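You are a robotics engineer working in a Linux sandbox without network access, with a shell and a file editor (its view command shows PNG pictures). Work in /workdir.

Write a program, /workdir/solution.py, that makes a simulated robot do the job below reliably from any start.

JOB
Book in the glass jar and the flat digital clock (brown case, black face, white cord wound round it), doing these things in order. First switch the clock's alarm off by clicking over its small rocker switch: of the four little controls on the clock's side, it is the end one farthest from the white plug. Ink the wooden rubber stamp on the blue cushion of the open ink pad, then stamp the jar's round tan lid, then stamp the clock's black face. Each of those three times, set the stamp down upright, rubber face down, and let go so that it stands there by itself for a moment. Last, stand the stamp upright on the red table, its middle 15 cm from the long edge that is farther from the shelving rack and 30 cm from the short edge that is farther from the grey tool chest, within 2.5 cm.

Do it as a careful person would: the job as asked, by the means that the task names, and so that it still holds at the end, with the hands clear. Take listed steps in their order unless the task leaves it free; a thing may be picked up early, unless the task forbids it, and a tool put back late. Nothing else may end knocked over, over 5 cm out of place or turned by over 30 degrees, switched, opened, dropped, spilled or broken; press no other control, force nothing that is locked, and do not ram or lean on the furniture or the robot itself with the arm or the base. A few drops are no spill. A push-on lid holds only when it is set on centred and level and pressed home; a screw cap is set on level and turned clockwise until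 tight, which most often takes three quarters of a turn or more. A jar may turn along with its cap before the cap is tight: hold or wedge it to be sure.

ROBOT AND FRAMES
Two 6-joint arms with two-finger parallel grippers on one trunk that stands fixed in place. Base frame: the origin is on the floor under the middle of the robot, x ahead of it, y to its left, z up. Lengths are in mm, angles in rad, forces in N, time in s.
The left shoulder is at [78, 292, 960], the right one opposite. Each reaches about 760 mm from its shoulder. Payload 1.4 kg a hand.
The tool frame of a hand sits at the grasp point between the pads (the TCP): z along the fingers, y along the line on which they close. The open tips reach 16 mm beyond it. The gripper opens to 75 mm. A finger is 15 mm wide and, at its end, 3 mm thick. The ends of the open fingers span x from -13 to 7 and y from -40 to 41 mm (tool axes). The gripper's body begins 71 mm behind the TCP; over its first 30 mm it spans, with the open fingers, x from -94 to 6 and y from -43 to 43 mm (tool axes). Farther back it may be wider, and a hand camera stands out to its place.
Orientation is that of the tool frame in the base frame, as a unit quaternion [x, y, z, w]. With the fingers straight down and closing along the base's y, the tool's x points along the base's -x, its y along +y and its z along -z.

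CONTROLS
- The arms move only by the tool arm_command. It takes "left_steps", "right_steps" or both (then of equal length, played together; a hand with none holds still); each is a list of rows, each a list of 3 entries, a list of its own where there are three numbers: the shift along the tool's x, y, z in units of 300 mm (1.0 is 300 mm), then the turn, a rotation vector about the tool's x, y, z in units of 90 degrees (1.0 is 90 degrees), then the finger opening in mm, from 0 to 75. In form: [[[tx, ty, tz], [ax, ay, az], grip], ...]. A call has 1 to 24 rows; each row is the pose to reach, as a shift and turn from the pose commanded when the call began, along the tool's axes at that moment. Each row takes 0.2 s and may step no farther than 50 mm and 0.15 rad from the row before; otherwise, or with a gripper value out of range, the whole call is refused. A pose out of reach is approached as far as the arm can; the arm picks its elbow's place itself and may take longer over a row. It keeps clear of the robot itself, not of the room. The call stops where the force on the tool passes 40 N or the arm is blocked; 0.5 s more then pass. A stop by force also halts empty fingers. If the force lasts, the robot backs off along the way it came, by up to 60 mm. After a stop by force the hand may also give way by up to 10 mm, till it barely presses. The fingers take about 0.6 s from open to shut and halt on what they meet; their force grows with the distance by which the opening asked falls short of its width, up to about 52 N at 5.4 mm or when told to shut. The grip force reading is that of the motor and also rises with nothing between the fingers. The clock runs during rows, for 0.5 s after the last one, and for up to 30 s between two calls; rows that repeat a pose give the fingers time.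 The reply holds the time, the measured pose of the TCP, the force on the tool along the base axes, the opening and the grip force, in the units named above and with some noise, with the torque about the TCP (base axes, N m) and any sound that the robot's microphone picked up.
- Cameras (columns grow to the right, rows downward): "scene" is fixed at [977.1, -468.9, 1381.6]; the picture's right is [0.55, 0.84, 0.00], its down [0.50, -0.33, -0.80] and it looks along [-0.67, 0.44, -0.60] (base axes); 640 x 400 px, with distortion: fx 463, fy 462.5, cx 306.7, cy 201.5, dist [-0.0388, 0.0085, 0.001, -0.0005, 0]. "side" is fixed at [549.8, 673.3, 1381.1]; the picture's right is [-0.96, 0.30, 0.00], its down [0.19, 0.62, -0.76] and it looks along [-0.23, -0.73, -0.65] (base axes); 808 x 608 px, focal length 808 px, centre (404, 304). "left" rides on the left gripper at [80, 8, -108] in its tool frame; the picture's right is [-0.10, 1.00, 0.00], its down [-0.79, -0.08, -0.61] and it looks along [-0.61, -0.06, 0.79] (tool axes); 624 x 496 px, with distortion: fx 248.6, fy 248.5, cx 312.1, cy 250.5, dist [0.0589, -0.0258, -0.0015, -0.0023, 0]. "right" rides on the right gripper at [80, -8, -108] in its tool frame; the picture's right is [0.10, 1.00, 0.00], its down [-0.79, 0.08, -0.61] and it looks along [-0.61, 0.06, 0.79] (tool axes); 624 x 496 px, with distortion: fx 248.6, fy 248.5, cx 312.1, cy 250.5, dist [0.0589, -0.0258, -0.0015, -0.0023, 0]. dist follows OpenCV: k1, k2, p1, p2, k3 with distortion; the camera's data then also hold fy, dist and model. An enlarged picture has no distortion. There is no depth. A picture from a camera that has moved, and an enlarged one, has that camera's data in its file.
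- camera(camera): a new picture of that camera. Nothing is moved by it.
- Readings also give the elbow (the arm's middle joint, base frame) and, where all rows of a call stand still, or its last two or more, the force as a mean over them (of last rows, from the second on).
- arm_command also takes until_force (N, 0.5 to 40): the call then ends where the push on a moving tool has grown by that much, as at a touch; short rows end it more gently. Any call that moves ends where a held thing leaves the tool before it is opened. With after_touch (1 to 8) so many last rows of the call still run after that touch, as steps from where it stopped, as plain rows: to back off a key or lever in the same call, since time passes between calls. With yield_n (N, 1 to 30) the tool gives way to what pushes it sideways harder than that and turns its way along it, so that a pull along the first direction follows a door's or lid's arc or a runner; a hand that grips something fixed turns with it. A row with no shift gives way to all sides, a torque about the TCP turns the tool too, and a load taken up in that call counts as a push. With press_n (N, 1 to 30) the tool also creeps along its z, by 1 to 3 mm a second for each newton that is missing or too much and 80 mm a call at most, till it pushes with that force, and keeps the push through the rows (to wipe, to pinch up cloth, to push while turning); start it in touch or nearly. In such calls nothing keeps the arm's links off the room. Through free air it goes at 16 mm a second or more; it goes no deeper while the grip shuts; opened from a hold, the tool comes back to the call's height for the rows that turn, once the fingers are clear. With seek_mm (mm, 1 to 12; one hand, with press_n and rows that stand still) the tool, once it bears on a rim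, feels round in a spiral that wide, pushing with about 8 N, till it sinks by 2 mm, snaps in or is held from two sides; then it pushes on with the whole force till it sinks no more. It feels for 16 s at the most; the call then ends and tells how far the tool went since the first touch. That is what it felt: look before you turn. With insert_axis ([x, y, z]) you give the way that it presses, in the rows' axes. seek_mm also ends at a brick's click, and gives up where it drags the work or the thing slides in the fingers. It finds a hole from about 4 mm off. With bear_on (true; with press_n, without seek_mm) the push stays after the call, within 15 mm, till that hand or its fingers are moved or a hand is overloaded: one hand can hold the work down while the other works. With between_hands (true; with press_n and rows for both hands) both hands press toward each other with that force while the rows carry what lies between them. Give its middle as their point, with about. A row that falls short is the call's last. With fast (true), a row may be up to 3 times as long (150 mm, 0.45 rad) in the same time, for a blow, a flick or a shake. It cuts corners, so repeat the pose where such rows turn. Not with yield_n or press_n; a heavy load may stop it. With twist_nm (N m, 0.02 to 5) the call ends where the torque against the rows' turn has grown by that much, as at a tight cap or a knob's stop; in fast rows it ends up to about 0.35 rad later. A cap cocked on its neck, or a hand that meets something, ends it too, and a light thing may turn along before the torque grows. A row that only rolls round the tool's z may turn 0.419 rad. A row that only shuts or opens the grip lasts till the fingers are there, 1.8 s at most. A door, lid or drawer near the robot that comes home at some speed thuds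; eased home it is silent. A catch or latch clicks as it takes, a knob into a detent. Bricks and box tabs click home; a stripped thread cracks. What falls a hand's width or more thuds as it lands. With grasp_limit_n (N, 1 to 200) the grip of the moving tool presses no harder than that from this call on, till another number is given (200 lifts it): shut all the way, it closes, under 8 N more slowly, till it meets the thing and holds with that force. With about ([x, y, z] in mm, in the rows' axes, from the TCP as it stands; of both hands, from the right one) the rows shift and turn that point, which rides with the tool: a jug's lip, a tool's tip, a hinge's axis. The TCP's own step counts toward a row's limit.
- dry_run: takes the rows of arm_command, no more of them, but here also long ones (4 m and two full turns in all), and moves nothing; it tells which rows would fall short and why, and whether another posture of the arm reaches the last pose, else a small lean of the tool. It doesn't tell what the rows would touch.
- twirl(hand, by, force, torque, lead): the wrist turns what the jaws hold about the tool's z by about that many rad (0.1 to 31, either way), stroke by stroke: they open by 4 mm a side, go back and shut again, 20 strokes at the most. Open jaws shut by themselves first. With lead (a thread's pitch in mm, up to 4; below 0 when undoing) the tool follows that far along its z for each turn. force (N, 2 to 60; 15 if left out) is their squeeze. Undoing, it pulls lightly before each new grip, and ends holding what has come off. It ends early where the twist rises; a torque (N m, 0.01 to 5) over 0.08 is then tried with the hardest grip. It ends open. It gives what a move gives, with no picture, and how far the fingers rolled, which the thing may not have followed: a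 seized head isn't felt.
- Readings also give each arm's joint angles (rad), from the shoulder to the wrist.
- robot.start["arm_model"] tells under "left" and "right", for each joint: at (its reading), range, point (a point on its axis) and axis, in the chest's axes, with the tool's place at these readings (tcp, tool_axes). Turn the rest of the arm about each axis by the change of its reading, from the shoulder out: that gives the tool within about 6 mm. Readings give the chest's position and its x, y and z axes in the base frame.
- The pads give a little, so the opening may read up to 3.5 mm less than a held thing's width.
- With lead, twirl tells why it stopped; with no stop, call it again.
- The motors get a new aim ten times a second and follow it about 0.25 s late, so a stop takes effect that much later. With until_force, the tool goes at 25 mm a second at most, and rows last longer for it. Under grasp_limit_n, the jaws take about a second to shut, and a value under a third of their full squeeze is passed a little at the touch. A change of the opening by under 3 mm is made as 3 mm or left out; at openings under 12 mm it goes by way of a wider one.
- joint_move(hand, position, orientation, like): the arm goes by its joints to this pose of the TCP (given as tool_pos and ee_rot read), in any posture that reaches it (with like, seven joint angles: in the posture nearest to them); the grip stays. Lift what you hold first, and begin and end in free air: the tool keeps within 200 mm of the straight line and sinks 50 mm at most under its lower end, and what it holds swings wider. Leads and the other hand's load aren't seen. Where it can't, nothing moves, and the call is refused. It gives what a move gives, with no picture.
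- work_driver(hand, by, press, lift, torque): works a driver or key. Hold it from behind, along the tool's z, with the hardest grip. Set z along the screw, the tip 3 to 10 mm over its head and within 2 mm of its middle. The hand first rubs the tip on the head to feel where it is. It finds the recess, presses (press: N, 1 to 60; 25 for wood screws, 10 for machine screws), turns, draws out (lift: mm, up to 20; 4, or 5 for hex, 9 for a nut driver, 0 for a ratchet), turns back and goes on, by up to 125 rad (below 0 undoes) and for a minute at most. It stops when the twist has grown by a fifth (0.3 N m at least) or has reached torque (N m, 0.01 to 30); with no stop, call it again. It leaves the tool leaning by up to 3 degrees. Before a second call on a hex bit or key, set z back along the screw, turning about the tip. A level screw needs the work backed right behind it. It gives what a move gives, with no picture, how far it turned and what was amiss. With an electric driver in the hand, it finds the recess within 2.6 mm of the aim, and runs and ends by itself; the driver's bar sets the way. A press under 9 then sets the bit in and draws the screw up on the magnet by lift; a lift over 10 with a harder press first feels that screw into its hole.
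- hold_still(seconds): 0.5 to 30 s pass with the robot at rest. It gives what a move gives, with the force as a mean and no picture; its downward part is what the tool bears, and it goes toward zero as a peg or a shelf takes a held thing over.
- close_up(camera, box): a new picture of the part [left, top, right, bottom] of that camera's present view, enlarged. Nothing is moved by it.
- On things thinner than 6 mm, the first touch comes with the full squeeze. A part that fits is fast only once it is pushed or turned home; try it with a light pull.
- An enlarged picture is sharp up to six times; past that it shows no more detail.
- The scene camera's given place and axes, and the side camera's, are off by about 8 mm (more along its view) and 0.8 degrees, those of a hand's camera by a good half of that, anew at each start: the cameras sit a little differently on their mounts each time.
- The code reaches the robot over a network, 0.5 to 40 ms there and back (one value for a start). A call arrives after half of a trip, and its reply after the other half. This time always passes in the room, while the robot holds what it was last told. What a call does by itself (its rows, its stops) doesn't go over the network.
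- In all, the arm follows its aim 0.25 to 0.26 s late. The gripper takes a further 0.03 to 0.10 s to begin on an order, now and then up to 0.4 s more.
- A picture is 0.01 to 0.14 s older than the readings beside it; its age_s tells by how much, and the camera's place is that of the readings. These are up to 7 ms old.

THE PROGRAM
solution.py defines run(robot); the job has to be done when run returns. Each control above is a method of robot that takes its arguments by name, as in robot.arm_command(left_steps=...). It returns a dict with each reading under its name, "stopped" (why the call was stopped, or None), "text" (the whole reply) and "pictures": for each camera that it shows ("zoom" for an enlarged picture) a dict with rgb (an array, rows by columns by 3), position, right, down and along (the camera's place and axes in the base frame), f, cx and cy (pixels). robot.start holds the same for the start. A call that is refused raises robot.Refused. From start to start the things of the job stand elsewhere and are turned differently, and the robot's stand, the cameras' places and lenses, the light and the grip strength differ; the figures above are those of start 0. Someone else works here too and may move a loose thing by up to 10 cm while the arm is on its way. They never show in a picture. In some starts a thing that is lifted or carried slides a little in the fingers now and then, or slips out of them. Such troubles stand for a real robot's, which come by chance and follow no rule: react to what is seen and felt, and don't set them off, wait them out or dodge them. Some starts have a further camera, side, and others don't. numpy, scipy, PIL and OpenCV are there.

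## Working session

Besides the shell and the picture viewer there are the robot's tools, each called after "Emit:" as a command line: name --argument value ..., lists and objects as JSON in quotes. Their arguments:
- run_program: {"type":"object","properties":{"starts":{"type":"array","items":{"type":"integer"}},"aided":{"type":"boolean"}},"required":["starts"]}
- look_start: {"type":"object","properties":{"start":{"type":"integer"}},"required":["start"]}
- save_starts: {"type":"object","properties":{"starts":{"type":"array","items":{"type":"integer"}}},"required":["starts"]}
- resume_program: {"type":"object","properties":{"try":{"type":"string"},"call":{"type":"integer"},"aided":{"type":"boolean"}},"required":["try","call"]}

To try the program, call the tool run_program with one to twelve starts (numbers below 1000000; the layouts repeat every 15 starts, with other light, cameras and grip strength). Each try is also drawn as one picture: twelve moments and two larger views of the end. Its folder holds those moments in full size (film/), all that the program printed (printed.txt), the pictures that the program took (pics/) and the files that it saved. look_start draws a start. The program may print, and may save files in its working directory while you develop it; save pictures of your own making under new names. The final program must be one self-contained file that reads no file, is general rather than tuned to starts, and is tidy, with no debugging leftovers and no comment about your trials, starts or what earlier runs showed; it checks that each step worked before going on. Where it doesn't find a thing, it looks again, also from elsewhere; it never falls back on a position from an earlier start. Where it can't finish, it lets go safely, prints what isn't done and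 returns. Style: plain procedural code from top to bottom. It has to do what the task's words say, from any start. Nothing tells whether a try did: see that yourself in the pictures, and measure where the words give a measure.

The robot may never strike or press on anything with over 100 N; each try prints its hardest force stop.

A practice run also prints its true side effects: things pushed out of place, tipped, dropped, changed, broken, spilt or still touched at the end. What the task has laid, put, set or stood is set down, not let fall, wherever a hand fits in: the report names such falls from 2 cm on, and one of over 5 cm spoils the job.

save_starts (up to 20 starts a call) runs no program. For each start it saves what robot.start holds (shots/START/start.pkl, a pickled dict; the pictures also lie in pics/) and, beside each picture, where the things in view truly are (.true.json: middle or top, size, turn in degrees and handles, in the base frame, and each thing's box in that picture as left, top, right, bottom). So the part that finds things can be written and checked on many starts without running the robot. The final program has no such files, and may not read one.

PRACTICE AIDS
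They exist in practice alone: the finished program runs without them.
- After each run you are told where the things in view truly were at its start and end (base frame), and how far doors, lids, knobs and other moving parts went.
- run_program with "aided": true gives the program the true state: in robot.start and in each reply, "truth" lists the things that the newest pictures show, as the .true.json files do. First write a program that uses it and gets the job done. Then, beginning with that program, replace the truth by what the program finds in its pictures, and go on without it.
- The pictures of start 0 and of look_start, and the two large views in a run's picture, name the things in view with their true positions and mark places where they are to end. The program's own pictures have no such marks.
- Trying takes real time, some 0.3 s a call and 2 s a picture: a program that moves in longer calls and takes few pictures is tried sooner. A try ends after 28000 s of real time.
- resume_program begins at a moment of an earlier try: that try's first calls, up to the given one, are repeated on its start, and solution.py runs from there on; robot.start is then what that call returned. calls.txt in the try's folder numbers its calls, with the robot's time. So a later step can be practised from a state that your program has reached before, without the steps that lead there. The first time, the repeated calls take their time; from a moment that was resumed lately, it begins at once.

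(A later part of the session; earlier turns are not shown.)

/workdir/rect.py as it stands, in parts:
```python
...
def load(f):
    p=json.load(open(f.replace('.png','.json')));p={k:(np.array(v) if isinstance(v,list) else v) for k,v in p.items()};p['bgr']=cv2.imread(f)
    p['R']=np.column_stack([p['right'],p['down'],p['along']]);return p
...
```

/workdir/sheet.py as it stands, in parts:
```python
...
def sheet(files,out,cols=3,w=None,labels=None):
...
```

```bash
cd /workdir && cat kin.py && cat fing.py && cat tab.py && cat cal2.py && cat solution.py
```

```text
import numpy as np, pickle
from scipy.spatial.transform import Rotation as Rot
from scipy.optimize import least_squares
def rotv(v): return Rot.from_rotvec(v).as_matrix()
def fk(m,q):
    R=np.eye(3);t=np.zeros(3)
    for i in range(7):
        a=np.array(m['axis'][i]);
        if not a.any(): continue
        Ri=rotv(a/np.linalg.norm(a)*(q[i]-m['at'][i]));p=np.array(m['point'][i])
        t=t+R@(p-Ri@p);R=R@Ri
    return R@np.array(m['tcp'])+t+[0,0,960],R@np.array(m['tool_axes']).T
def ik(m,p,R):
    idx=[0,1,3,4,5,6];rg=np.array(m['range'])[idx]
    def f(x):
        q=np.zeros(7);q[idx]=x;a,B=fk(m,q)
        return np.r_[a-p,200*Rot.from_matrix(B@R.T).as_rotvec()]
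    s=least_squares(f,np.array(m['at'])[idx],bounds=(rg[:,0],rg[:,1]))
    q=np.zeros(7);q[idx]=s.x
    return q,np.linalg.norm(s.fun)
def tool(az,tilt):
    az,tilt=np.radians([az,tilt])
    f=np.array([np.cos(az),np.sin(az),0]);z=f*np.sin(tilt)+np.array([0,0,-np.cos(tilt)])
    y=np.array([-np.sin(az),np.cos(az),0])
    return np.column_stack([np.cross(y,z),y,z])
if __name__=='__main__':
    M=pickle.load(open('shots/0/start.pkl','rb'))['arm_model']
    print(fk(M['left'],[0.778, 0.653, 0.0, 1.679, 0.099, 1.559, -0.01]))
    for h,name,p in [('left','jar',(643,134,911)),('left','jar+',(643,134,950)),('left','jar moved',(720,100,911)),('left','stamp',(530,106,821)),('left','pad near',(295,120,835)),('left','pad near up',(295,120,940)),('left','pad far',(485,90,835)),('left','goal',(558,290,821)),('left','switch',(505,-130,790)),('right','clock',(680,-230,871)),('right','clock+',(680,-230,920)),('right','mid',(500,60,821)),('right','stamp',(530,177,821)),('right','jar',(573,134,911)),('right','jar',(608,170,911)),('left','clock',(560,-200,871)),('left','clock',(630,-200,871))]:
        b=np.array([60,300 if h=='left' else -300]);d=np.array(p[:2])-b;az=np.degrees(np.arctan2(d[1],d[0]))
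        out=[]
        for t in range(0,91,10):
            q,e=ik(M[h],np.array(p,float),tool(az,t))
            out.append('%d:%s'%(t,'%.2f'%q[3] if e<1 else '--'))
        print(h,name,int(np.hypot(*d)),' '.join(out))
import pickle
from vis import *
from scipy.optimize import least_squares
def tool_view(st,h):
    p=st['pictures'][h];v=make_view(p);R=Rot.from_quat(st[h+'_ee_rot']).as_matrix()
    v['R']=R.T@v['R'];v['C']=np.array([80,8 if h=='left' else -8,-107.6]);return v
def finger_samples(v,F,half):
    Xs=[];Ns=[]
    for s in (1,-1):
        P=(F+[0,half,0])*[1,s,1]
        X=np.vstack([np.linspace(a,b,k,endpoint=False)+(b-a)/k/2 for a,b in zip(P,P[1:]) for k in [6]])
        t=np.repeat(np.diff(project(v,P),axis=0),6,0);n=np.c_[t[:,1],-t[:,0]]*s;n/=np.linalg.norm(n,axis=1,keepdims=True)
        Xs.append(X);Ns.append(n)
    return np.vstack(Xs),np.vstack(Ns)
def fit_fingers(v,F,half):
    C0=v['C'].copy();x=np.zeros(3)
    X,N=finger_samples(v,F,half)
    for reach in (16,10,6,3):
        uv=project(v,X,None,C0+x)
        body=np.percentile(sample(v['v'],(uv-5*N)[None]),40)
        inside=ramp(v['v'],body+.17,body+.07)
        hit,ok,_=find_edges(v,inside,uv,N,reach)
        f=lambda x:((project(v,X[ok],None,C0+x)-hit[ok])*N[ok]).sum(1)
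        x,cov=solve(f,x,np.full(3,6.),max(1,reach/3))
    return x,cov,f(x),ok,hit
if __name__=='__main__':
    st=pickle.load(open('shots/0/start.pkl','rb'));v=tool_view(st,'left')
    px=np.array([[1.,1]])
    def lift(uv,axis,val):
        d=rays(v,[uv])[0];return v['C']+d*(val-v['C'][axis])/d[axis]
    inner=[(446,300),(435,190),(430,120),(430,85),(434,69)];outer=[(441,68),(462,98),(505,155),(590,218)]
    to=lambda q:(200+(q[0]+.5)/2.5-.5,190+(q[1]+.5)/2.5-.5)
    F=[lift(to(q),2,z) for q,z in zip(inner,(-8,6,16,16,16))];F=[np.r_[f[0],37.5,f[2]] for f in F];v['C']=v['C']+[0,-2.5,0];print(np.round(F,1))
    F+=[lift(to(q),0,F[-1][0]) for q in outer];F[5:]=[f-[0,F[5][1]-39.3,0] for f in F[5:]];F=np.array(F)-[0,37.5,0];print(F.round(1))
    V=[(s,h,tool_view(pickle.load(open(f'shots/{s}/start.pkl','rb')),h)) for s in range(60) for h in ('left','right')[:]]
    V=[(s,h,{k:(a[150:340] if k in('img','v') else a) for k,a in v.items() if k in('img','v','R','C','f','c','dist')}) for s,h,v in V]
    for s,h,v in V: v['c']=v['c']-[0,150];v['img']=v['img'].copy();v['v']=v['v'].copy()
    for it in range(4):
        R=[(v,)+fit_fingers(v,F,37.5) for s,h,v in V]
        good=[r for r in R if (abs(r[3])<1.5).sum()>(45 if it==0 else 70)]
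        xs=np.array([r[1] for r in good]);print(len(good),'mean',xs.mean(0).round(2),'sd',xs.std(0).round(2),'res',np.median(np.abs(np.concatenate([r[3] for r in good]))).round(2))
        m=xs.mean(0)*[1,0,1]
        def g(q):
            G=q.reshape(-1,3);out=[]
            for v,x,cov,r,ok,hit in good[::2]+good[1::4]:
                X,N=finger_samples(v,G,37.5);out.append(((project(v,X,None,v['C']+x-m)-hit)*N).sum(1)[ok])
            return np.r_[np.concatenate(out),(q-(F-m).ravel())*1.0,G[:5,1]*30]
        F=least_squares(g,(F-m).ravel(),loss='soft_l1',max_nfev=6).x.reshape(-1,3)
    print(F.round(1).tolist());pickle.dump(F,open('fing.pkl','wb'))
    print([(s,h[0],r[1].round(1).tolist(),int((abs(r[3])<1.5).sum())) for (s,h,v),r in zip(V,R) if s%15==0 or (abs(r[3])<1.5).sum()<60])
    print(np.sqrt(np.diag(R[0][2])))
import json,glob,pickle,sys
import numpy as np
def truth(s):
    T={}
    for f in glob.glob(f'shots/{s}/pics/*.true.json'):
        for t in json.load(open(f))['things']:
            n=t['name']+('_top' if 'top' in t and t['name']=='ink pad' else '')
            T[n]=t
    if s>=15:
        for k,v in truth(s%15).items(): T.setdefault(k,v)
    return T
if __name__=='__main__':
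  for s in range(20):
    T=truth(s)
    st=pickle.load(open(f'shots/{s}/start.pkl','rb'))
    print('==',s,list(st['pictures']),st['left_tool_pos'],st['right_tool_pos'], st['pictures']['scene']['position'], st['pictures']['side']['position'])
    for n,t in sorted(T.items()):
        if 'button' in n: continue
        print('   ',n,t.get('centre',t.get('top')),t.get('size',''),t.get('yaw',''),t.get('handles',''),t.get('now',''))
import pickle,sys
from vis import *
from tab import truth
def world(s):
    T=truth(s);g=lambda n,k='centre':np.r_[T[n][k][:2],760.]
    Rr=lambda d:yawed(np.radians(d))
    return dict(stamp=(g('rubber stamp'),Rr(-135)),lid=(g('lid'),np.eye(3)),pad=(g('ink pad_top','top'),Rr(T['ink pad_top']['yaw'])),display=(g('digital clock'),Rr(45)),table=(g('rubber stamp')+[-290,8,0],Rr(45)))
def fitcam(v,W,x0=None,dbg=None):
    R0,C0=v['R'].copy(),v['C'].copy();x=np.zeros(6) if x0 is None else x0.copy()
    for reach in (30,20,12,6,4,3):
        v['R'],v['C']=rot(x[:3])@R0,C0+x[3:]
        Xs=[];Ns=[];Hs=[];names=[]
        for n,(p,R) in W.items():
            if n=='table': X,N=table_outline(v,p,R);cl='table'
            else:
                if (p-v['C'])@v['R'][:,2]<50: continue
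                cl,parts=SHAPES[n];X,N=outline(v,parts,p,R)
            if len(X)==0: continue
            X=X@R.T+p;hit,ok,seen=find_edges(v,v[cl],project(v,X),N,reach)
            Xs.append(X[ok]);Ns.append(N[ok]);Hs.append(hit[ok]);names+=[n]*ok.sum()
        X,N,Hh=map(np.vstack,(Xs,Ns,Hs))
        f=lambda x:((project(v,X,rot(x[:3])@R0,C0+x[3:])-Hh)*N).sum(1)
        x,cov=solve(f,x,np.array([.07]*3+[12]*3),max(1.2,reach/2))
    v['R'],v['C']=rot(x[:3])@R0,C0+x[3:]
    r=f(x);names=np.array(names)
    if dbg is not None:
        im=cv2.resize(np.clip(v['img'][...,::-1]*255,0,255).astype(np.uint8),None,fx=2,fy=2,interpolation=cv2.INTER_CUBIC)
        for a,b in zip(project(v,X),Hh):
            im[int(b[1]*2+1),int(b[0]*2+1)]=(255,255,255)
            cv2.circle(im,(int(a[0]*2+1),int(a[1]*2+1)),1,(0,255,0),-1)
        dbg.append(im)
    return x,np.sqrt(np.diag(cov)),{n:(int((abs(r[names==n])<1.5).sum()),int((names==n).sum()),round(float(np.median(r[names==n])),1)) for n in set(names)}
if __name__=='__main__':
  from sheet import sheet
  d=sys.argv[1];s=int(d.split('start')[1]);st,log=pickle.load(open(d+'/log.pkl','rb'));W=world(s);dbg=[];last={}
  for h,r,z in log:
    p=z['pictures'][h];v=make_view(p)
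    Rt=Rot.from_quat(r[h+'_ee_rot']).as_matrix();P=np.array(r[h+'_tool_pos'])
    x,sd,q=fitcam(v,W,last.get(h),dbg)
    if sd[:3].max()<0.01: last[h]=x
    dT=p['position']+x[3:]+rot(x[:3])@(P-p['position'])-P
    print(h[0],P.round(),'rot',np.degrees(Rt.T@x[:3]).round(1),'dC',x[3:].round(0),'dTCP',dT.round(0),'sd',np.degrees(sd[:3]).max().round(1),grey_gains(p['rgb']).round(2),' '.join('%s:%d/%d %.1f'%(k[:3],*q[k]) for k in sorted(q)))
  sheet([dbg[i][:600] for i in (2,6,9,19)],'v/a.png',2,1000)
import numpy as np, pickle, cv2, time
from scipy.spatial.transform import Rotation as Rot
def pose(r,h): return np.array(r[h+'_tool_pos']),Rot.from_quat(r[h+'_ee_rot']).as_matrix()
def tool(az,tilt):
    az,tilt=np.radians([az,tilt])
    f=np.array([np.cos(az),np.sin(az),0]);z=f*np.sin(tilt)+np.array([0,0,-np.cos(tilt)])
    y=np.array([-np.sin(az),np.cos(az),0])
    return np.column_stack([np.cross(y,z),y,z])
def run(robot):
    r=robot.start
    cmd={h:pose(r,h) for h in ('left','right')}
    log=[];f=open('out.txt','w')
    def go(h,p,R,g):
        nonlocal r
        p=np.array(p,float)
        p0,R0=cmd[h]
        t=R0.T@(p-p0);a=Rot.from_matrix(R0.T@R).as_rotvec()
        n=min(int(max(np.linalg.norm(t)/30,np.linalg.norm(a)/0.1,1))+1,23)
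        rows=[[list(t*k/n/300),list(a*k/n/(np.pi/2)),g] for k in range(1,n+1)]
        r=robot.arm_command(**{h+'_steps':rows+rows[-1:]})
        cmd[h]=(p,R)
        p1,R1=pose(r,h)
        print(h,p,'ERR',(p1-p).round(1),np.degrees(Rot.from_matrix(R1@R.T).as_rotvec()).round(1),r[h+'_wrist_force'],r['stopped'],'reach' in r['text'],file=f,flush=True)
        if 'reach' in r['text']: cmd[h]=(p1,R1)
    def snap(h):
        z=robot.camera(camera=h)
        log.append((h,{k:v for k,v in r.items() if k!='pictures'},z))
    def rad(h,p,t,da=0):
        return tool(np.degrees(np.arctan2(p[1]-(300 if h=='left' else -300),p[0]-60))+da,t)
    for p,t,da,g in [((300,170,1030),8,0,75),((400,120,1000),12,0,0),((430,80,1000),15,0,0),((350,150,950),20,0,75),((350,150,950),45,0,75),((400,170,900),45,0,75),((440,160,880),45,0,75),((380,200,900),30,20,75),((380,200,900),30,-20,75),((500,180,950),45,0,75),((560,170,930),50,0,75),((480,50,950),45,0,75),((400,-20,900),45,0,75),((400,-30,850),45,0,0),((400,200,920),45,0,75),((320,220,900),45,0,75),((350,150,950),45,0,75),((300,300,1000),10,0,75)]:
        go('left',p,rad('left',p,t,da),g);snap('left')
    for p,t,da,g in [((380,-150,1000),12,0,75),((450,-100,1000),20,0,0),((400,-50,950),30,0,75),((400,0,900),45,0,75),((440,50,880),45,0,75),((480,-120,950),45,0,75),((550,-200,950),45,0,75),((600,-200,900),45,0,75),((520,-220,980),25,0,75),((400,0,950),45,0,75)]:
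        go('right',p,rad('right',p,t,da),g);snap('right')
    pickle.dump((robot.start,log),open('log.pkl','wb'))
```

View /workdir/start0/pics/000_scene.png

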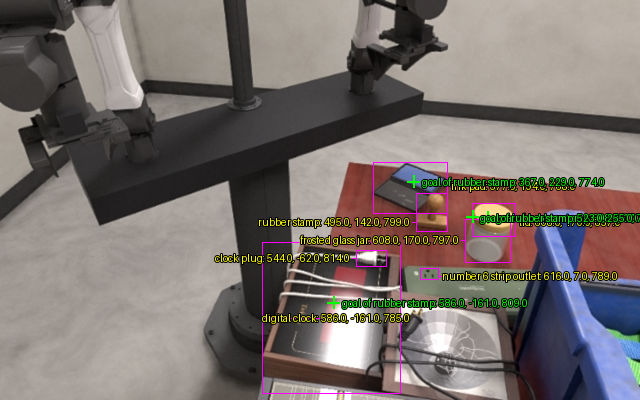

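```bash
cd /workdir && cat sheet.py cal3.py shape.json; python3 -c "
import pickle
st=pickle.load(open('shots/0/start.pkl','rb'))
print(st['arm_model'])
print(st.keys())
st,log=pickle.load(open('runs/004_start0/log.pkl','rb'))
from sheet import sheet
sheet([log[i][2]['pictures'][log[i][0]]['rgb'][...,::-1] for i in (0,1,2,4,6,10,12,13,19,20,24,25)],'v/a.png',3,624)
"; ls runs runs/002_start0/pics
```

```text
import sys,cv2,numpy as np
def sheet(files,out,cols=3,w=None,labels=None):
    ims=[cv2.imread(f) if isinstance(f,str) else f for f in files]
    if w: ims=[cv2.resize(i,(w,int(i.shape[0]*w/i.shape[1])),interpolation=cv2.INTER_AREA if w<i.shape[1] else cv2.INTER_CUBIC) for i in ims]
    H=max(i.shape[0] for i in ims);W=max(i.shape[1] for i in ims)
    rows=(len(ims)+cols-1)//cols
    S=np.zeros((rows*H,cols*W,3),np.uint8)
    for k,i in enumerate(ims):
        r,c=divmod(k,cols);S[r*H:r*H+i.shape[0],c*W:c*W+i.shape[1]]=i
        if labels: cv2.putText(S,str(labels[k]),(c*W+4,r*H+16),0,0.5,(0,255,255),1)
    cv2.imwrite(out,S)
if __name__=='__main__':
    sheet(sys.argv[4:],sys.argv[1],int(sys.argv[2]),int(sys.argv[3]) or None,[f.split('/')[-3][-10:]+'/'+f.split('/')[-1] for f in sys.argv[4:]])
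from shape import *
from sheet import sheet
def run(d,verbose=True):
    s=int(d.split('start')[1]);st,log=pickle.load(open(d+'/log.pkl','rb'));W=world(s);q=P0;out=[]
    last={}
    for h,r,z in log:
        p=z['pictures'][h];v=make_view(p);v['R0'],v['C0']=v['R'],v['C']
        Rt=Rot.from_quat(r[h+'_ee_rot']).as_matrix();P=np.array(r[h+'_tool_pos'])
        best=None
        inits=[(np.zeros(3),np.zeros(3))]+[(np.array(a)*.05,np.zeros(3)) for a in ([0,1,0],[0,-1,0],[1,0,0],[-1,0,0])] if h not in last else [last[h],(last[h][0]+[0,.03,0],last[h][1]),(last[h][0]-[0,.03,0],last[h][1])]
        for e,t in inits:
            x0=np.r_[Rt@e,t]
            try: x,cov,res,J,G,names=fitcam(v,W,q,x0,(20,12,8,5,3,3),np.array([.07]*3+[12]*3))
            except Exception as ex: continue
            sc=(abs(res)<1).sum()
            if best is None or sc>best[0]: best=(sc,x,cov,res,names)
        if best is None: continue
        sc,x,cov,res,names=best;sd=np.sqrt(np.diag(cov))
        if sd[:3].max()<0.01: last[h]=(Rt.T@x[:3],x[3:])
        dT=p['position']+x[3:]+rot(x[:3])@(P-p['position'])-P
        out.append((h,r,p,x,cov,sc/len(res)))
        if verbose and sd[:3].max()<0.012: print(h[0],P.round(),'rot',np.degrees(Rt.T@x[:3]).round(1),'dC',x[3:].round(0),'dTCP',dT.round(0),'sd',np.degrees(sd[:3]).max().round(1),'%d/%d'%(sc,len(res)))
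    pickle.dump((st['arm_model'],[(h,r,{k:a for k,a in p.items() if k!='rgb'},x,cov,fr) for h,r,p,x,cov,fr in out]),open(d+'/cams.pkl','wb'))
for d in sys.argv[1:]: print(d);run(d)
{"bx": 60.66, "by": 29.19, "bz0": 6.95, "bz1": 15.87, "nr0": 6.96, "nr1": 7.59, "nz": 35.55, "kr": 15.88, "kz": 61.54, "lr": 34.55, "lz0": 75.13, "lz1": 90.31, "px": 99.82, "py": 62.22, "dx": 51.12, "dy": 157.52, "dm": 9.68, "dz": 46.83, "dv": -1.94, "tu": 1.66, "tv": -0.93, "su": 0.4, "sv": -0.38, "lu": -0.17, "lv": 0.24}{'left': {'at': [0.4098, 0.05184, 0.0, 1.63782, 1.44915, 1.57045, 0.4098], 'range': [[-2.58309, 3.01942], [-1.53589, 2.05949], [0.0, 0.0], [0.03491, 3.05433], [-1.53589, 1.53589], [0.03491, 3.10669], [-2.05949, 2.05949]], 'point': [[60.0, 300.0, -40.9], [78.3, 292.0, 0.0], [78.3, 292.0, 0.0], [90.9, 286.6, 263.6], [320.5, 186.8, 294.2], [357.0, 171.0, 220.3], [320.8, 186.7, 184.9]], 'axis': [[0.0, 0.0, -1.0], [0.3984, 0.9172, 0.0], [0.0, 0.0, 0.0], [0.3984, 0.9172, 0.0], [0.3984, 0.9172, 0.0], [0.9172, -0.3984, 0.0027], [-0.0023, 0.0015, 1.0]], 'slides': [False, False, False, False, False, False, False], 'tcp': [277.1, 186.5, 53.8], 'tool_axes': [[-1.0, -0.0002, -0.0023], [-0.0002, 1.0, -0.0015], [0.0023, -0.0015, -1.0]]}, 'right': {'at': [-0.44576, 0.10455, 0.0, 1.58982, 1.44059, 1.58179, -0.44366], 'range': [[-2.58309, 3.01942], [-1.53589, 2.05949], [0.0, 0.0], [0.03491, 3.05433], [-1.53589, 1.53589], [0.03491, 3.10669], [-2.05949, 2.05949]], 'point': [[60.0, -300.0, -40.9], [78.1, -308.6, 0.0], [78.1, -308.6, 0.0], [102.9, -320.5, 262.6], [329.0, -428.5, 291.9], [365.1, -445.8, 218.2], [329.5, -429.2, 182.6]], 'axis': [[0.0, 0.0, 1.0], [0.4311, 0.9023, 0.0], [0.0, 0.0, 0.0], [0.4311, 0.9023, 0.0], [0.4311, 0.9023, 0.0], [-0.9023, 0.4311, -0.0066], [0.0012, -0.0128, -0.9999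]], 'slides': [False, False, False, False, False, False, False], 'tcp': [285.6, -430.8, 51.6], 'tool_axes': [[-1.0, 0.0021, -0.0012], [0.0021, 0.9999, -0.0128], [0.0012, -0.0128, -0.9999]]}}
dict_keys(['stopped', 'text', 'time', 'left_tool_pos', 'left_ee_rot', 'left_wrist_force', 'left_wrist_torque', 'left_grip_width', 'left_finger_force', 'left_joint angles', 'left_elbow', 'right_tool_pos', 'right_ee_rot', 'right_wrist_force', 'right_wrist_torque', 'right_grip_width', 'right_finger_force', 'right_joint angles', 'right_elbow', 'chest position', 'chest axes', 'pictures', 'arm_model'])
runs:
002_start0
003_start0
003_start12
003_start4
004_start0
004_start12
004_start4

runs/002_start0/pics:
000_left.json
000_left.png
000_right.json
000_right.png
000_scene.json
000_scene.png
000_side.json
000_side.png
001_zoom.json
001_zoom.png
002_zoom.json
002_zoom.png
003_zoom.json
003_zoom.png
006_left.json
006_left.png
008_left.json
008_left.png
010_zoom.json
010_zoom.png
011_zoom.json
011_zoom.png
015_right.json
015_right.png
016_zoom.json
016_zoom.png
```

View /workdir/v/a.png

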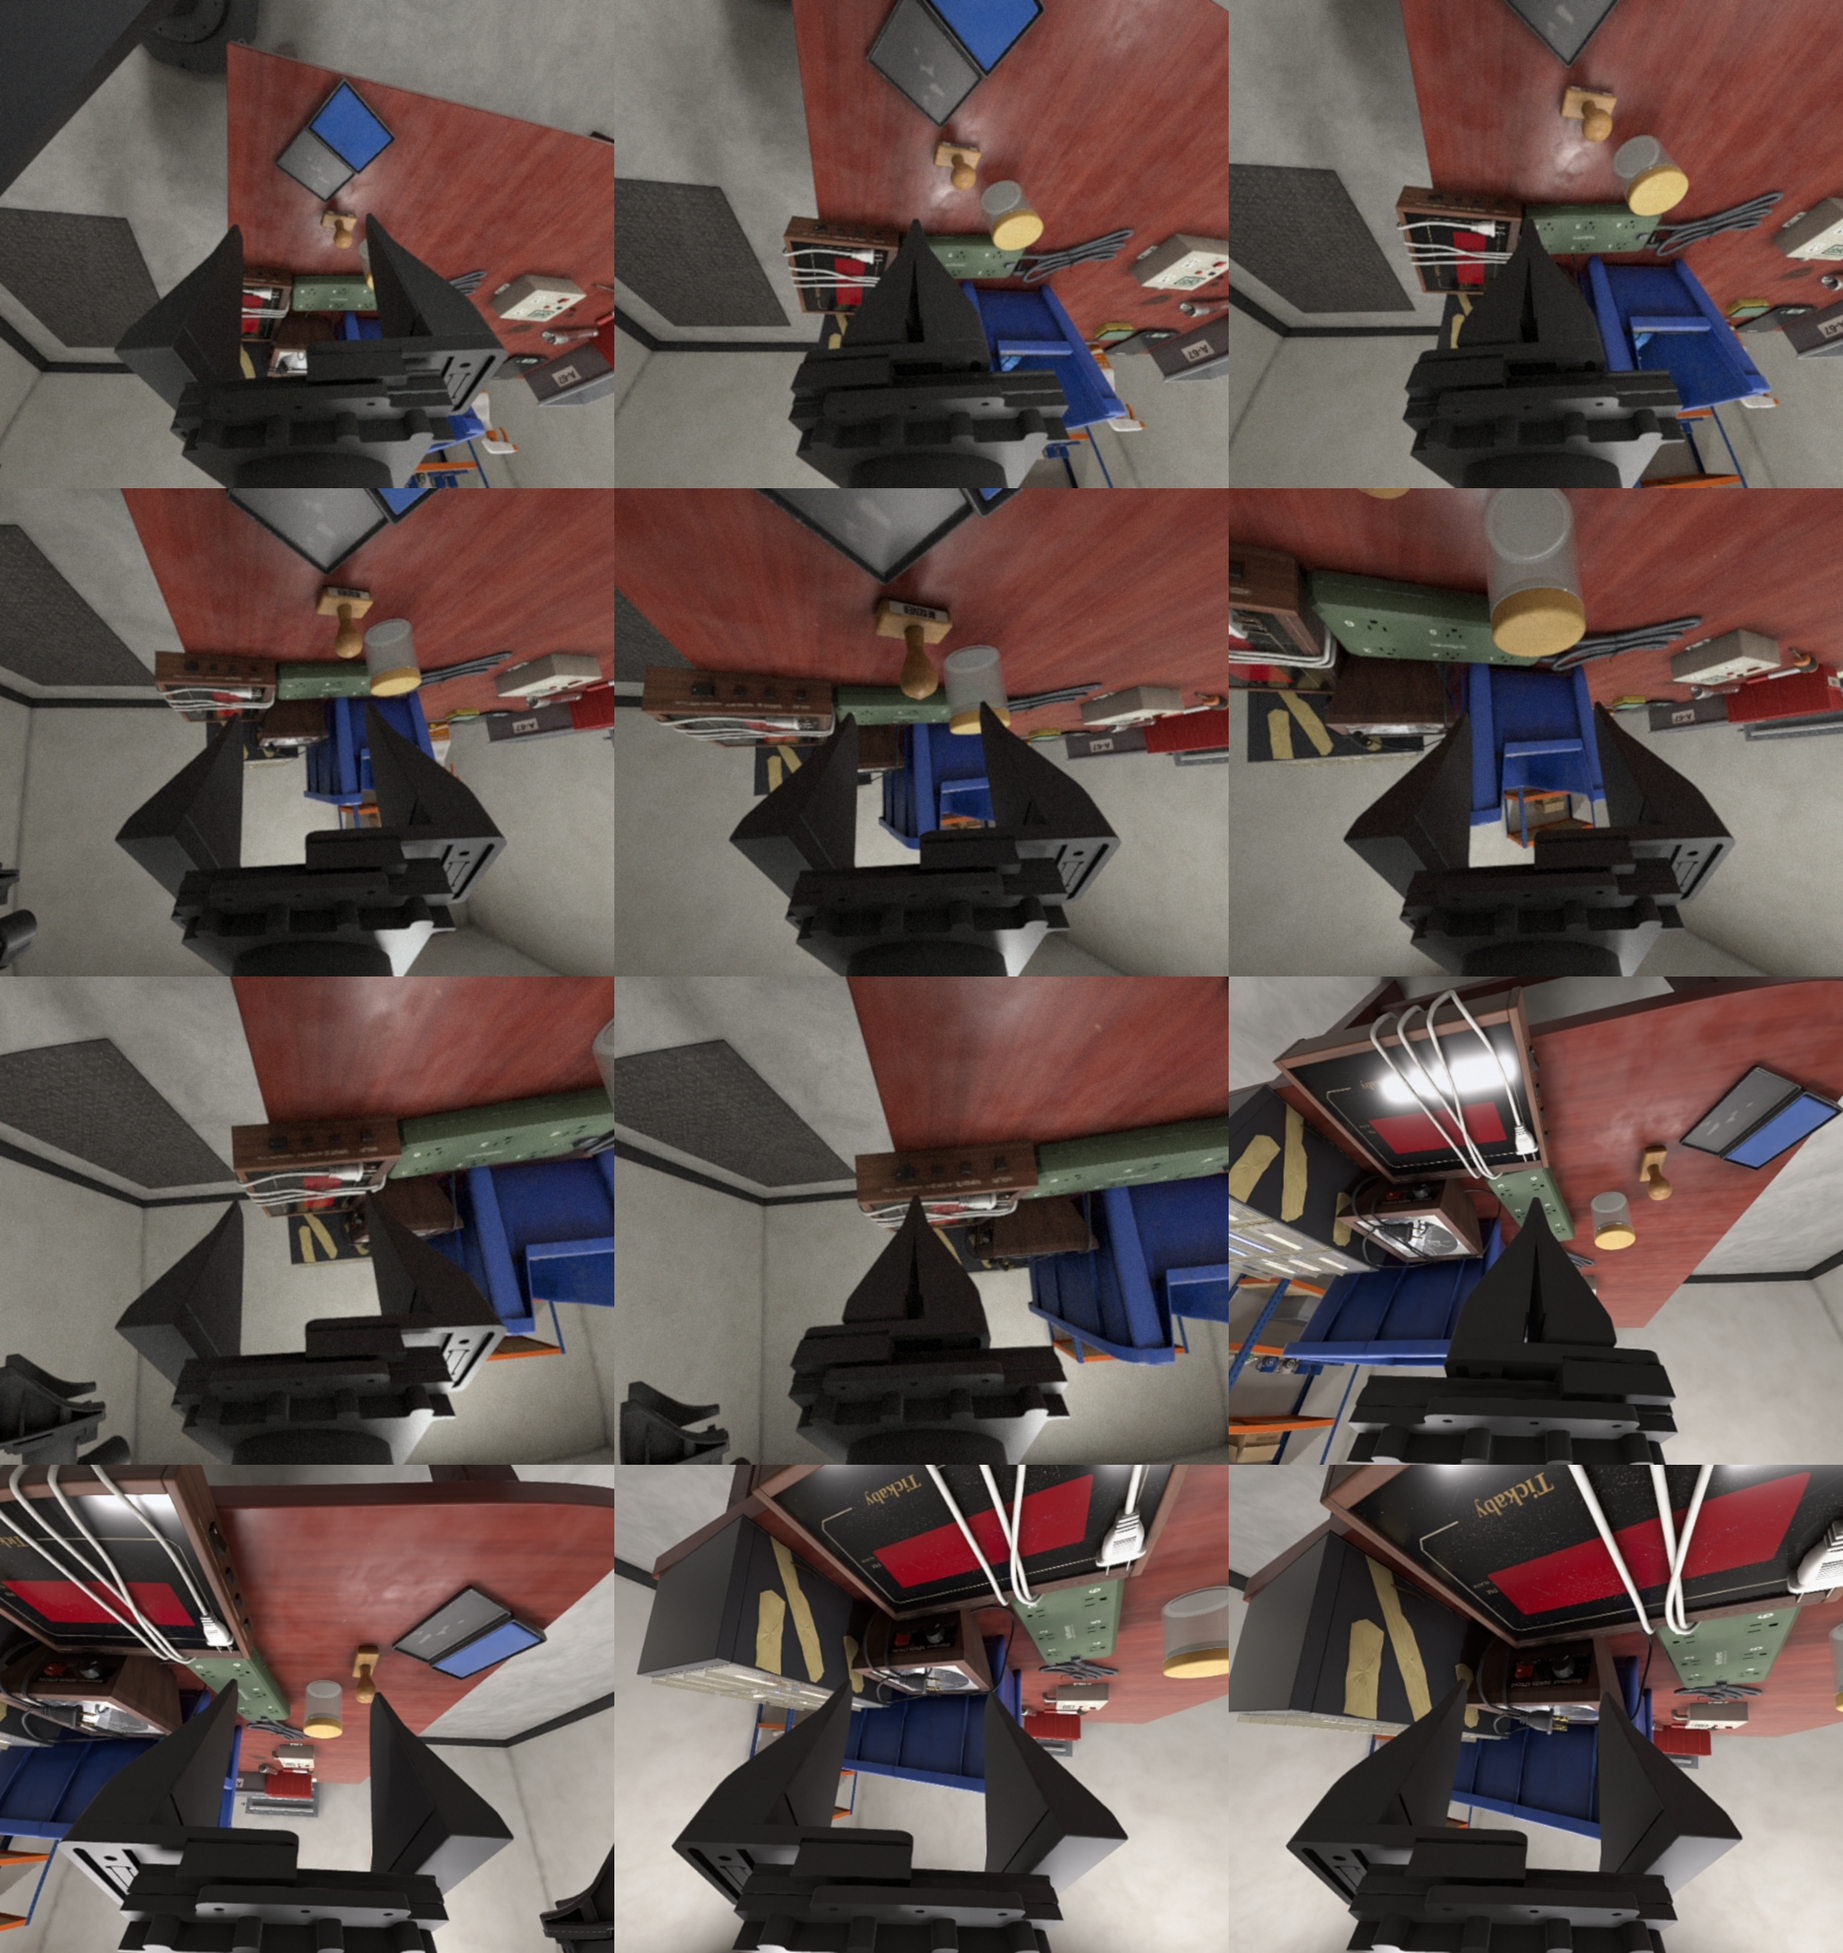

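```bash
cd /workdir && python3 sheet.py v/b.png 3 624 runs/002_start0/pics/0{01,02,03,10,11,16}_zoom.png runs/002_start0/pics/00{6,8}_left.png runs/002_start0/pics/015_right.png; cat shape.py shape2.py; cat shots/0/pics/000_scene.true.json | python3 -c "
import json,sys
for t in json.load(sys.stdin)['things']: print(t)"
```

```text
import pickle,sys,json
from vis import *
import vis
from cal2 import world
from scipy.optimize import least_squares
P0=dict(bx=59,by=27,bz0=5,bz1=21,nr0=8.5,nr1=7.5,nz=35,kr=15.5,kz=61.5,lr=35,lz0=74,lz1=90,px=99,py=61,dx=50.5,dy=154,dm=11.7,dz=47,dv=0,tu=0,tv=0,su=0,sv=0,lu=0,lv=0)
import os
if os.path.exists('shape.json'): P0.update(json.load(open('shape.json')))
def shapes(q):
    return dict(stamp=('wood',[X+[q['su'],q['sv'],0] for X in [slab(q['bx'],q['by'],q['bz0'],q['bz1'],3),lathe([(q['nr0'],q['bz1']),(q['nr1'],q['nz'])]),np.vstack([ball(q['kr'],q['kz']),ring(q['nr1'],q['nz'])])]]),
     lid=('wood',[lathe([(q['lr'],q['lz0']),(q['lr'],q['lz1']-1.5),(q['lr']-1.5,q['lz1'])])+[q['lu'],q['lv'],0]]),pad=('blue',[slab(q['px'],q['py'],14,14)]),
     display=('display',[slab(q['dx'],q['dy'],q['dz'],q['dz'],0,(q['dm'],q['dv']))]))
def match(v,W,q,reach):
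    S=shapes(q);keys=list(q);out=[]
    dS=[shapes({**q,k:q[k]+1}) for k in keys]
    for n,(p,R) in W.items():
        if n=='table':
            p=p+R@[q['tu'],q['tv'],0]
            X,N=table_outline(v,p,R);cl='table';D=np.zeros((len(X),3,len(keys)));D[:,0,keys.index('tu')]=1;D[:,1,keys.index('tv')]=1
        else:
            if (p-v['C'])@v['R'][:,2]<50: continue
            cl,parts=S[n]
            ext=[np.c_[P,np.concatenate([d[n][1][i]-P for d in dS],1)] for i,P in enumerate(parts)]
            X,N=outline(v,ext,p,R);D=X[:,3:].reshape(len(X),len(keys),3).transpose(0,2,1);X=X[:,:3]
            if n=='stamp':
                k=~((X[:,2]<q['bz0']+1)&(abs(X[:,0])<q['bx']/2-3));X,N,D=X[k],N[k],D[k]
        if len(X)==0: continue
        X=X@R.T+p;D=np.einsum('ij,njk->nik',R,D);hit,ok,seen=find_edges(v,v[cl],project(v,X),N,reach)
        out.append((X[ok],N[ok],hit[ok],D[ok],np.array([n]*ok.sum(),dtype='U10')))
    return [np.concatenate(a) for a in zip(*out)]
def fitcam(v,W,q,x,reaches,prior):
    R0,C0=v['R0'],v['C0']
    for reach in reaches:
        v['R'],v['C']=rot(x[:3])@R0,C0+x[3:]
        X,N,H,D,names=match(v,W,q,reach)
        f=lambda x:((project(v,X,rot(x[:3])@R0,C0+x[3:])-H)*N).sum(1)
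        x,cov=solve(f,x,prior,max(1.2,reach/2))
    v['R'],v['C']=rot(x[:3])@R0,C0+x[3:]
    r=f(x);J=np.column_stack([(f(x+d)-r)/d.sum() for d in np.diag(prior*1e-4)])
    G=np.column_stack([((project(v,X+1e-3*D[:,:,k])-H)*N).sum(1)-r for k in range(D.shape[2])])*1e3
    return x,cov,r,J,G,names
if __name__=='__main__':
    import cal
    items=[]
    for s in range(0,30):
        st=pickle.load(open(f'shots/{s}/start.pkl','rb'))
        for h in ('left','side'):
            p=st['pictures'][h];tr=json.load(open(f'shots/{s}/pics/000_{h}.true.json'))['things']
            x=cal.fit(p,tr)[0] if h=='left' else np.zeros(6)
            v=make_view(p);v={k:a for k,a in v.items() if k not in('h','s','v','case')};v['R0'],v['C0']=v['R'],v['C']
            items.append([v,world(s),x,np.array([.07]*3+[12]*3) if h=='left' else np.array([.015]*3+[10]*3),s,h])
    q=dict(P0)
    for it in range(5):
        A=np.eye(len(q))/9;b=np.zeros(len(q));st={}
        for I in items:
            v,W,x,prior=I[:4]
            x,cov,r,J,G,names=fitcam(v,W,q,x,(16,10,6,4) if it<2 else (4,3),prior);I[2]=x
            w=1/(1+(r/1.5)**2)**2/4
            if (abs(r)<1.5).mean()<0.6: print('bad',I[4:]);continue
            Hc=np.linalg.inv(J.T@(J*w[:,None])+np.diag(prior**-2.));B=G.T@(J*w[:,None])
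            A+=G.T@(G*w[:,None])-B@Hc@B.T;b+=G.T@(w*r)
            for n in set(names): st.setdefault(n,[]).append(r[names==n])
        d=-np.linalg.solve(A,b)
        for k,e in zip(q,d): q[k]=round(q[k]+e,2)
        print(it,{str(n):round(float(np.median(abs(np.concatenate(a)))),2) for n,a in st.items()})
    print({k:float(a) for k,a in q.items()});json.dump(q,open('shape.json','w'))
    print([ (I[4],np.degrees(I[2][:3]).round(1).tolist(),I[2][3:].round().tolist()) for I in items if I[5]=='left' and I[4]%15<3])
import shape
from shape import *
Q=dict(P0);Q.update(dict(cx=178,cy=243,cu=0,cv=0,cz0=1,cz1=50,fx=154,fy=226,fu=-4,fv=0,fz=48))
old=shape.shapes
def shapes(q):
    S=old(q)
    S['case']=('case',[slab(q['cx'],q['cy'],q['cz0'],q['cz1'],0,(q['cu'],q['cv']))])
    S['face']=('face',[slab(q['fx'],q['fy'],q['fz'],q['fz'],0,(q['fu'],q['fv']))])
    return S
shape.shapes=shapes
items=[]
for d in ('runs/004_start0','runs/004_start4','runs/004_start12'):
    s=int(d.split('start')[1]);st,log=pickle.load(open(d+'/log.pkl','rb'));W=world(s);W['case']=W['face']=W['display']
    _,cams=pickle.load(open(d+'/cams.pkl','rb'))
    for (h,r,z),(h2,r2,p2,x,cov,fr) in zip(log,cams):
        if fr<0.72: continue
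        v=make_view(z['pictures'][h]);v['R0'],v['C0']=v['R'],v['C'];v['face']=1-v['case']
        for k in 'hsv': del v[k]
        items.append([v,W,x,np.array([.07]*3+[12]*3),s,h])
q=Q
for it in range(5):
    A=np.eye(len(q))/9;b=np.zeros(len(q));st={}
    for I in items:
        v,W,x,prior=I[:4]
        x,cov,r,J,G,names=fitcam(v,W,q,x,(6,6) if it<2 else (4,3),prior);I[2]=x
        w=1/(1+(r/(3 if it<2 else 1.5))**2)**2/4
        Hc=np.linalg.inv(J.T@(J*w[:,None])+np.diag(prior**-2.));B=G.T@(J*w[:,None])
        A+=G.T@(G*w[:,None])-B@Hc@B.T;b+=G.T@(w*r)
        for n in set(names): st.setdefault(n,[]).append(r[names==n])
    d=-np.linalg.solve(A,b)
    for k,e in zip(q,d): q[k]=round(q[k]+e,2)
    print(it,{str(n):(round(float(np.median(abs(np.concatenate(a)))),2),len(np.concatenate(a))) for n,a in st.items()})
print({k:float(a) for k,a in q.items()})
{'name': 'alarm switch', 'centre': [469.0, -100.0, 786.0], 'handles': [[464.0, -104.0, 786.0]], 'moves': 'turns', 'axis': [0.0, 0.0, 1.0], 'pivot': [470.0, -101.0, 786.0], 'now': 12.0, 'shut_open': [-12.0, 12.0]}
{'name': 'rubber stamp', 'centre': [495.0, 142.0, 799.0], 'size': [62.0, 32.0, 78.0], 'yaw': -135.0, 'tilt': 0, 'foot_top_z': [760.0, 838.0], 'handles': [[495.0, 142.0, 821.0]], 'box': [416, 193, 447, 231]}
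{'name': 'ink pad', 'top': [367.0, 229.0, 774.0], 'size': [96.0, 58.0], 'yaw': -163.0}
{'name': 'lid', 'centre': [608.0, 170.0, 837.0], 'size': [70.0, 70.0, 25.0], 'yaw': -135.0, 'tilt': 0, 'foot_top_z': [824.0, 850.0], 'box': [472, 203, 515, 236]}
{'name': 'digital clock', 'centre': [586.0, -161.0, 785.0], 'size': [178.0, 246.0, 50.0], 'yaw': -135.0, 'tilt': 0, 'foot_top_z': [760.0, 810.0], 'box': [262, 242, 400, 393]}
{'name': 'red table', 'top': [1115.0, 386.0, 760.0], 'size': [1578.0, 911.0], 'yaw': -135.0}
{'name': 'ink pad', 'centre': [377.0, 194.0, 768.0], 'size': [110.0, 144.0, 16.0], 'yaw': -163.0, 'tilt': 0, 'foot_top_z': [760.0, 776.0], 'box': [373, 162, 447, 213]}
{'name': 'frosted glass jar', 'centre': [608.0, 170.0, 797.0], 'size': [70.0, 70.0, 74.0], 'yaw': -135.0, 'tilt': 0, 'foot_top_z': [760.0, 834.0], 'box': [465, 219, 510, 262]}
{'name': 'minute button', 'centre': [513.0, -58.0, 786.0], 'handles': [[511.0, -57.0, 786.0]], 'moves': 'slides', 'axis': [0.7, -0.71, 0.0], 'now': -0.0, 'shut_open': [0.0, 2.0]}
{'name': 'hour button', 'centre': [537.0, -34.0, 786.0], 'handles': [[535.0, -33.0, 786.0]], 'moves': 'slides', 'axis': [0.7, -0.71, 0.0], 'now': -0.0, 'shut_open': [0.0, 2.0]}
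{'name': 'alarm set button', 'centre': [493.0, -78.0, 786.0], 'handles': [[491.0, -76.0, 786.0]], 'moves': 'slides', 'axis': [0.7, -0.71, 0.0], 'now': -0.0, 'shut_open': [0.0, 2.0]}
{'name': 'clock plug', 'centre': [544.0, -62.0, 814.0], 'size': [29.0, 16.0, 51.0], 'yaw': -42.0, 'tilt': 94, 'foot_top_z': [804.0, 824.0], 'box': [356, 250, 386, 266]}
{'name': 'number 6 strip outlet', 'centre': [616.0, 7.0, 789.0], 'moves': 'slides', 'axis': [0.0, 0.0, -1.0], 'now': -0.0, 'shut_open': [0.0, 0.0], 'box': [420, 268, 438, 279]}
```

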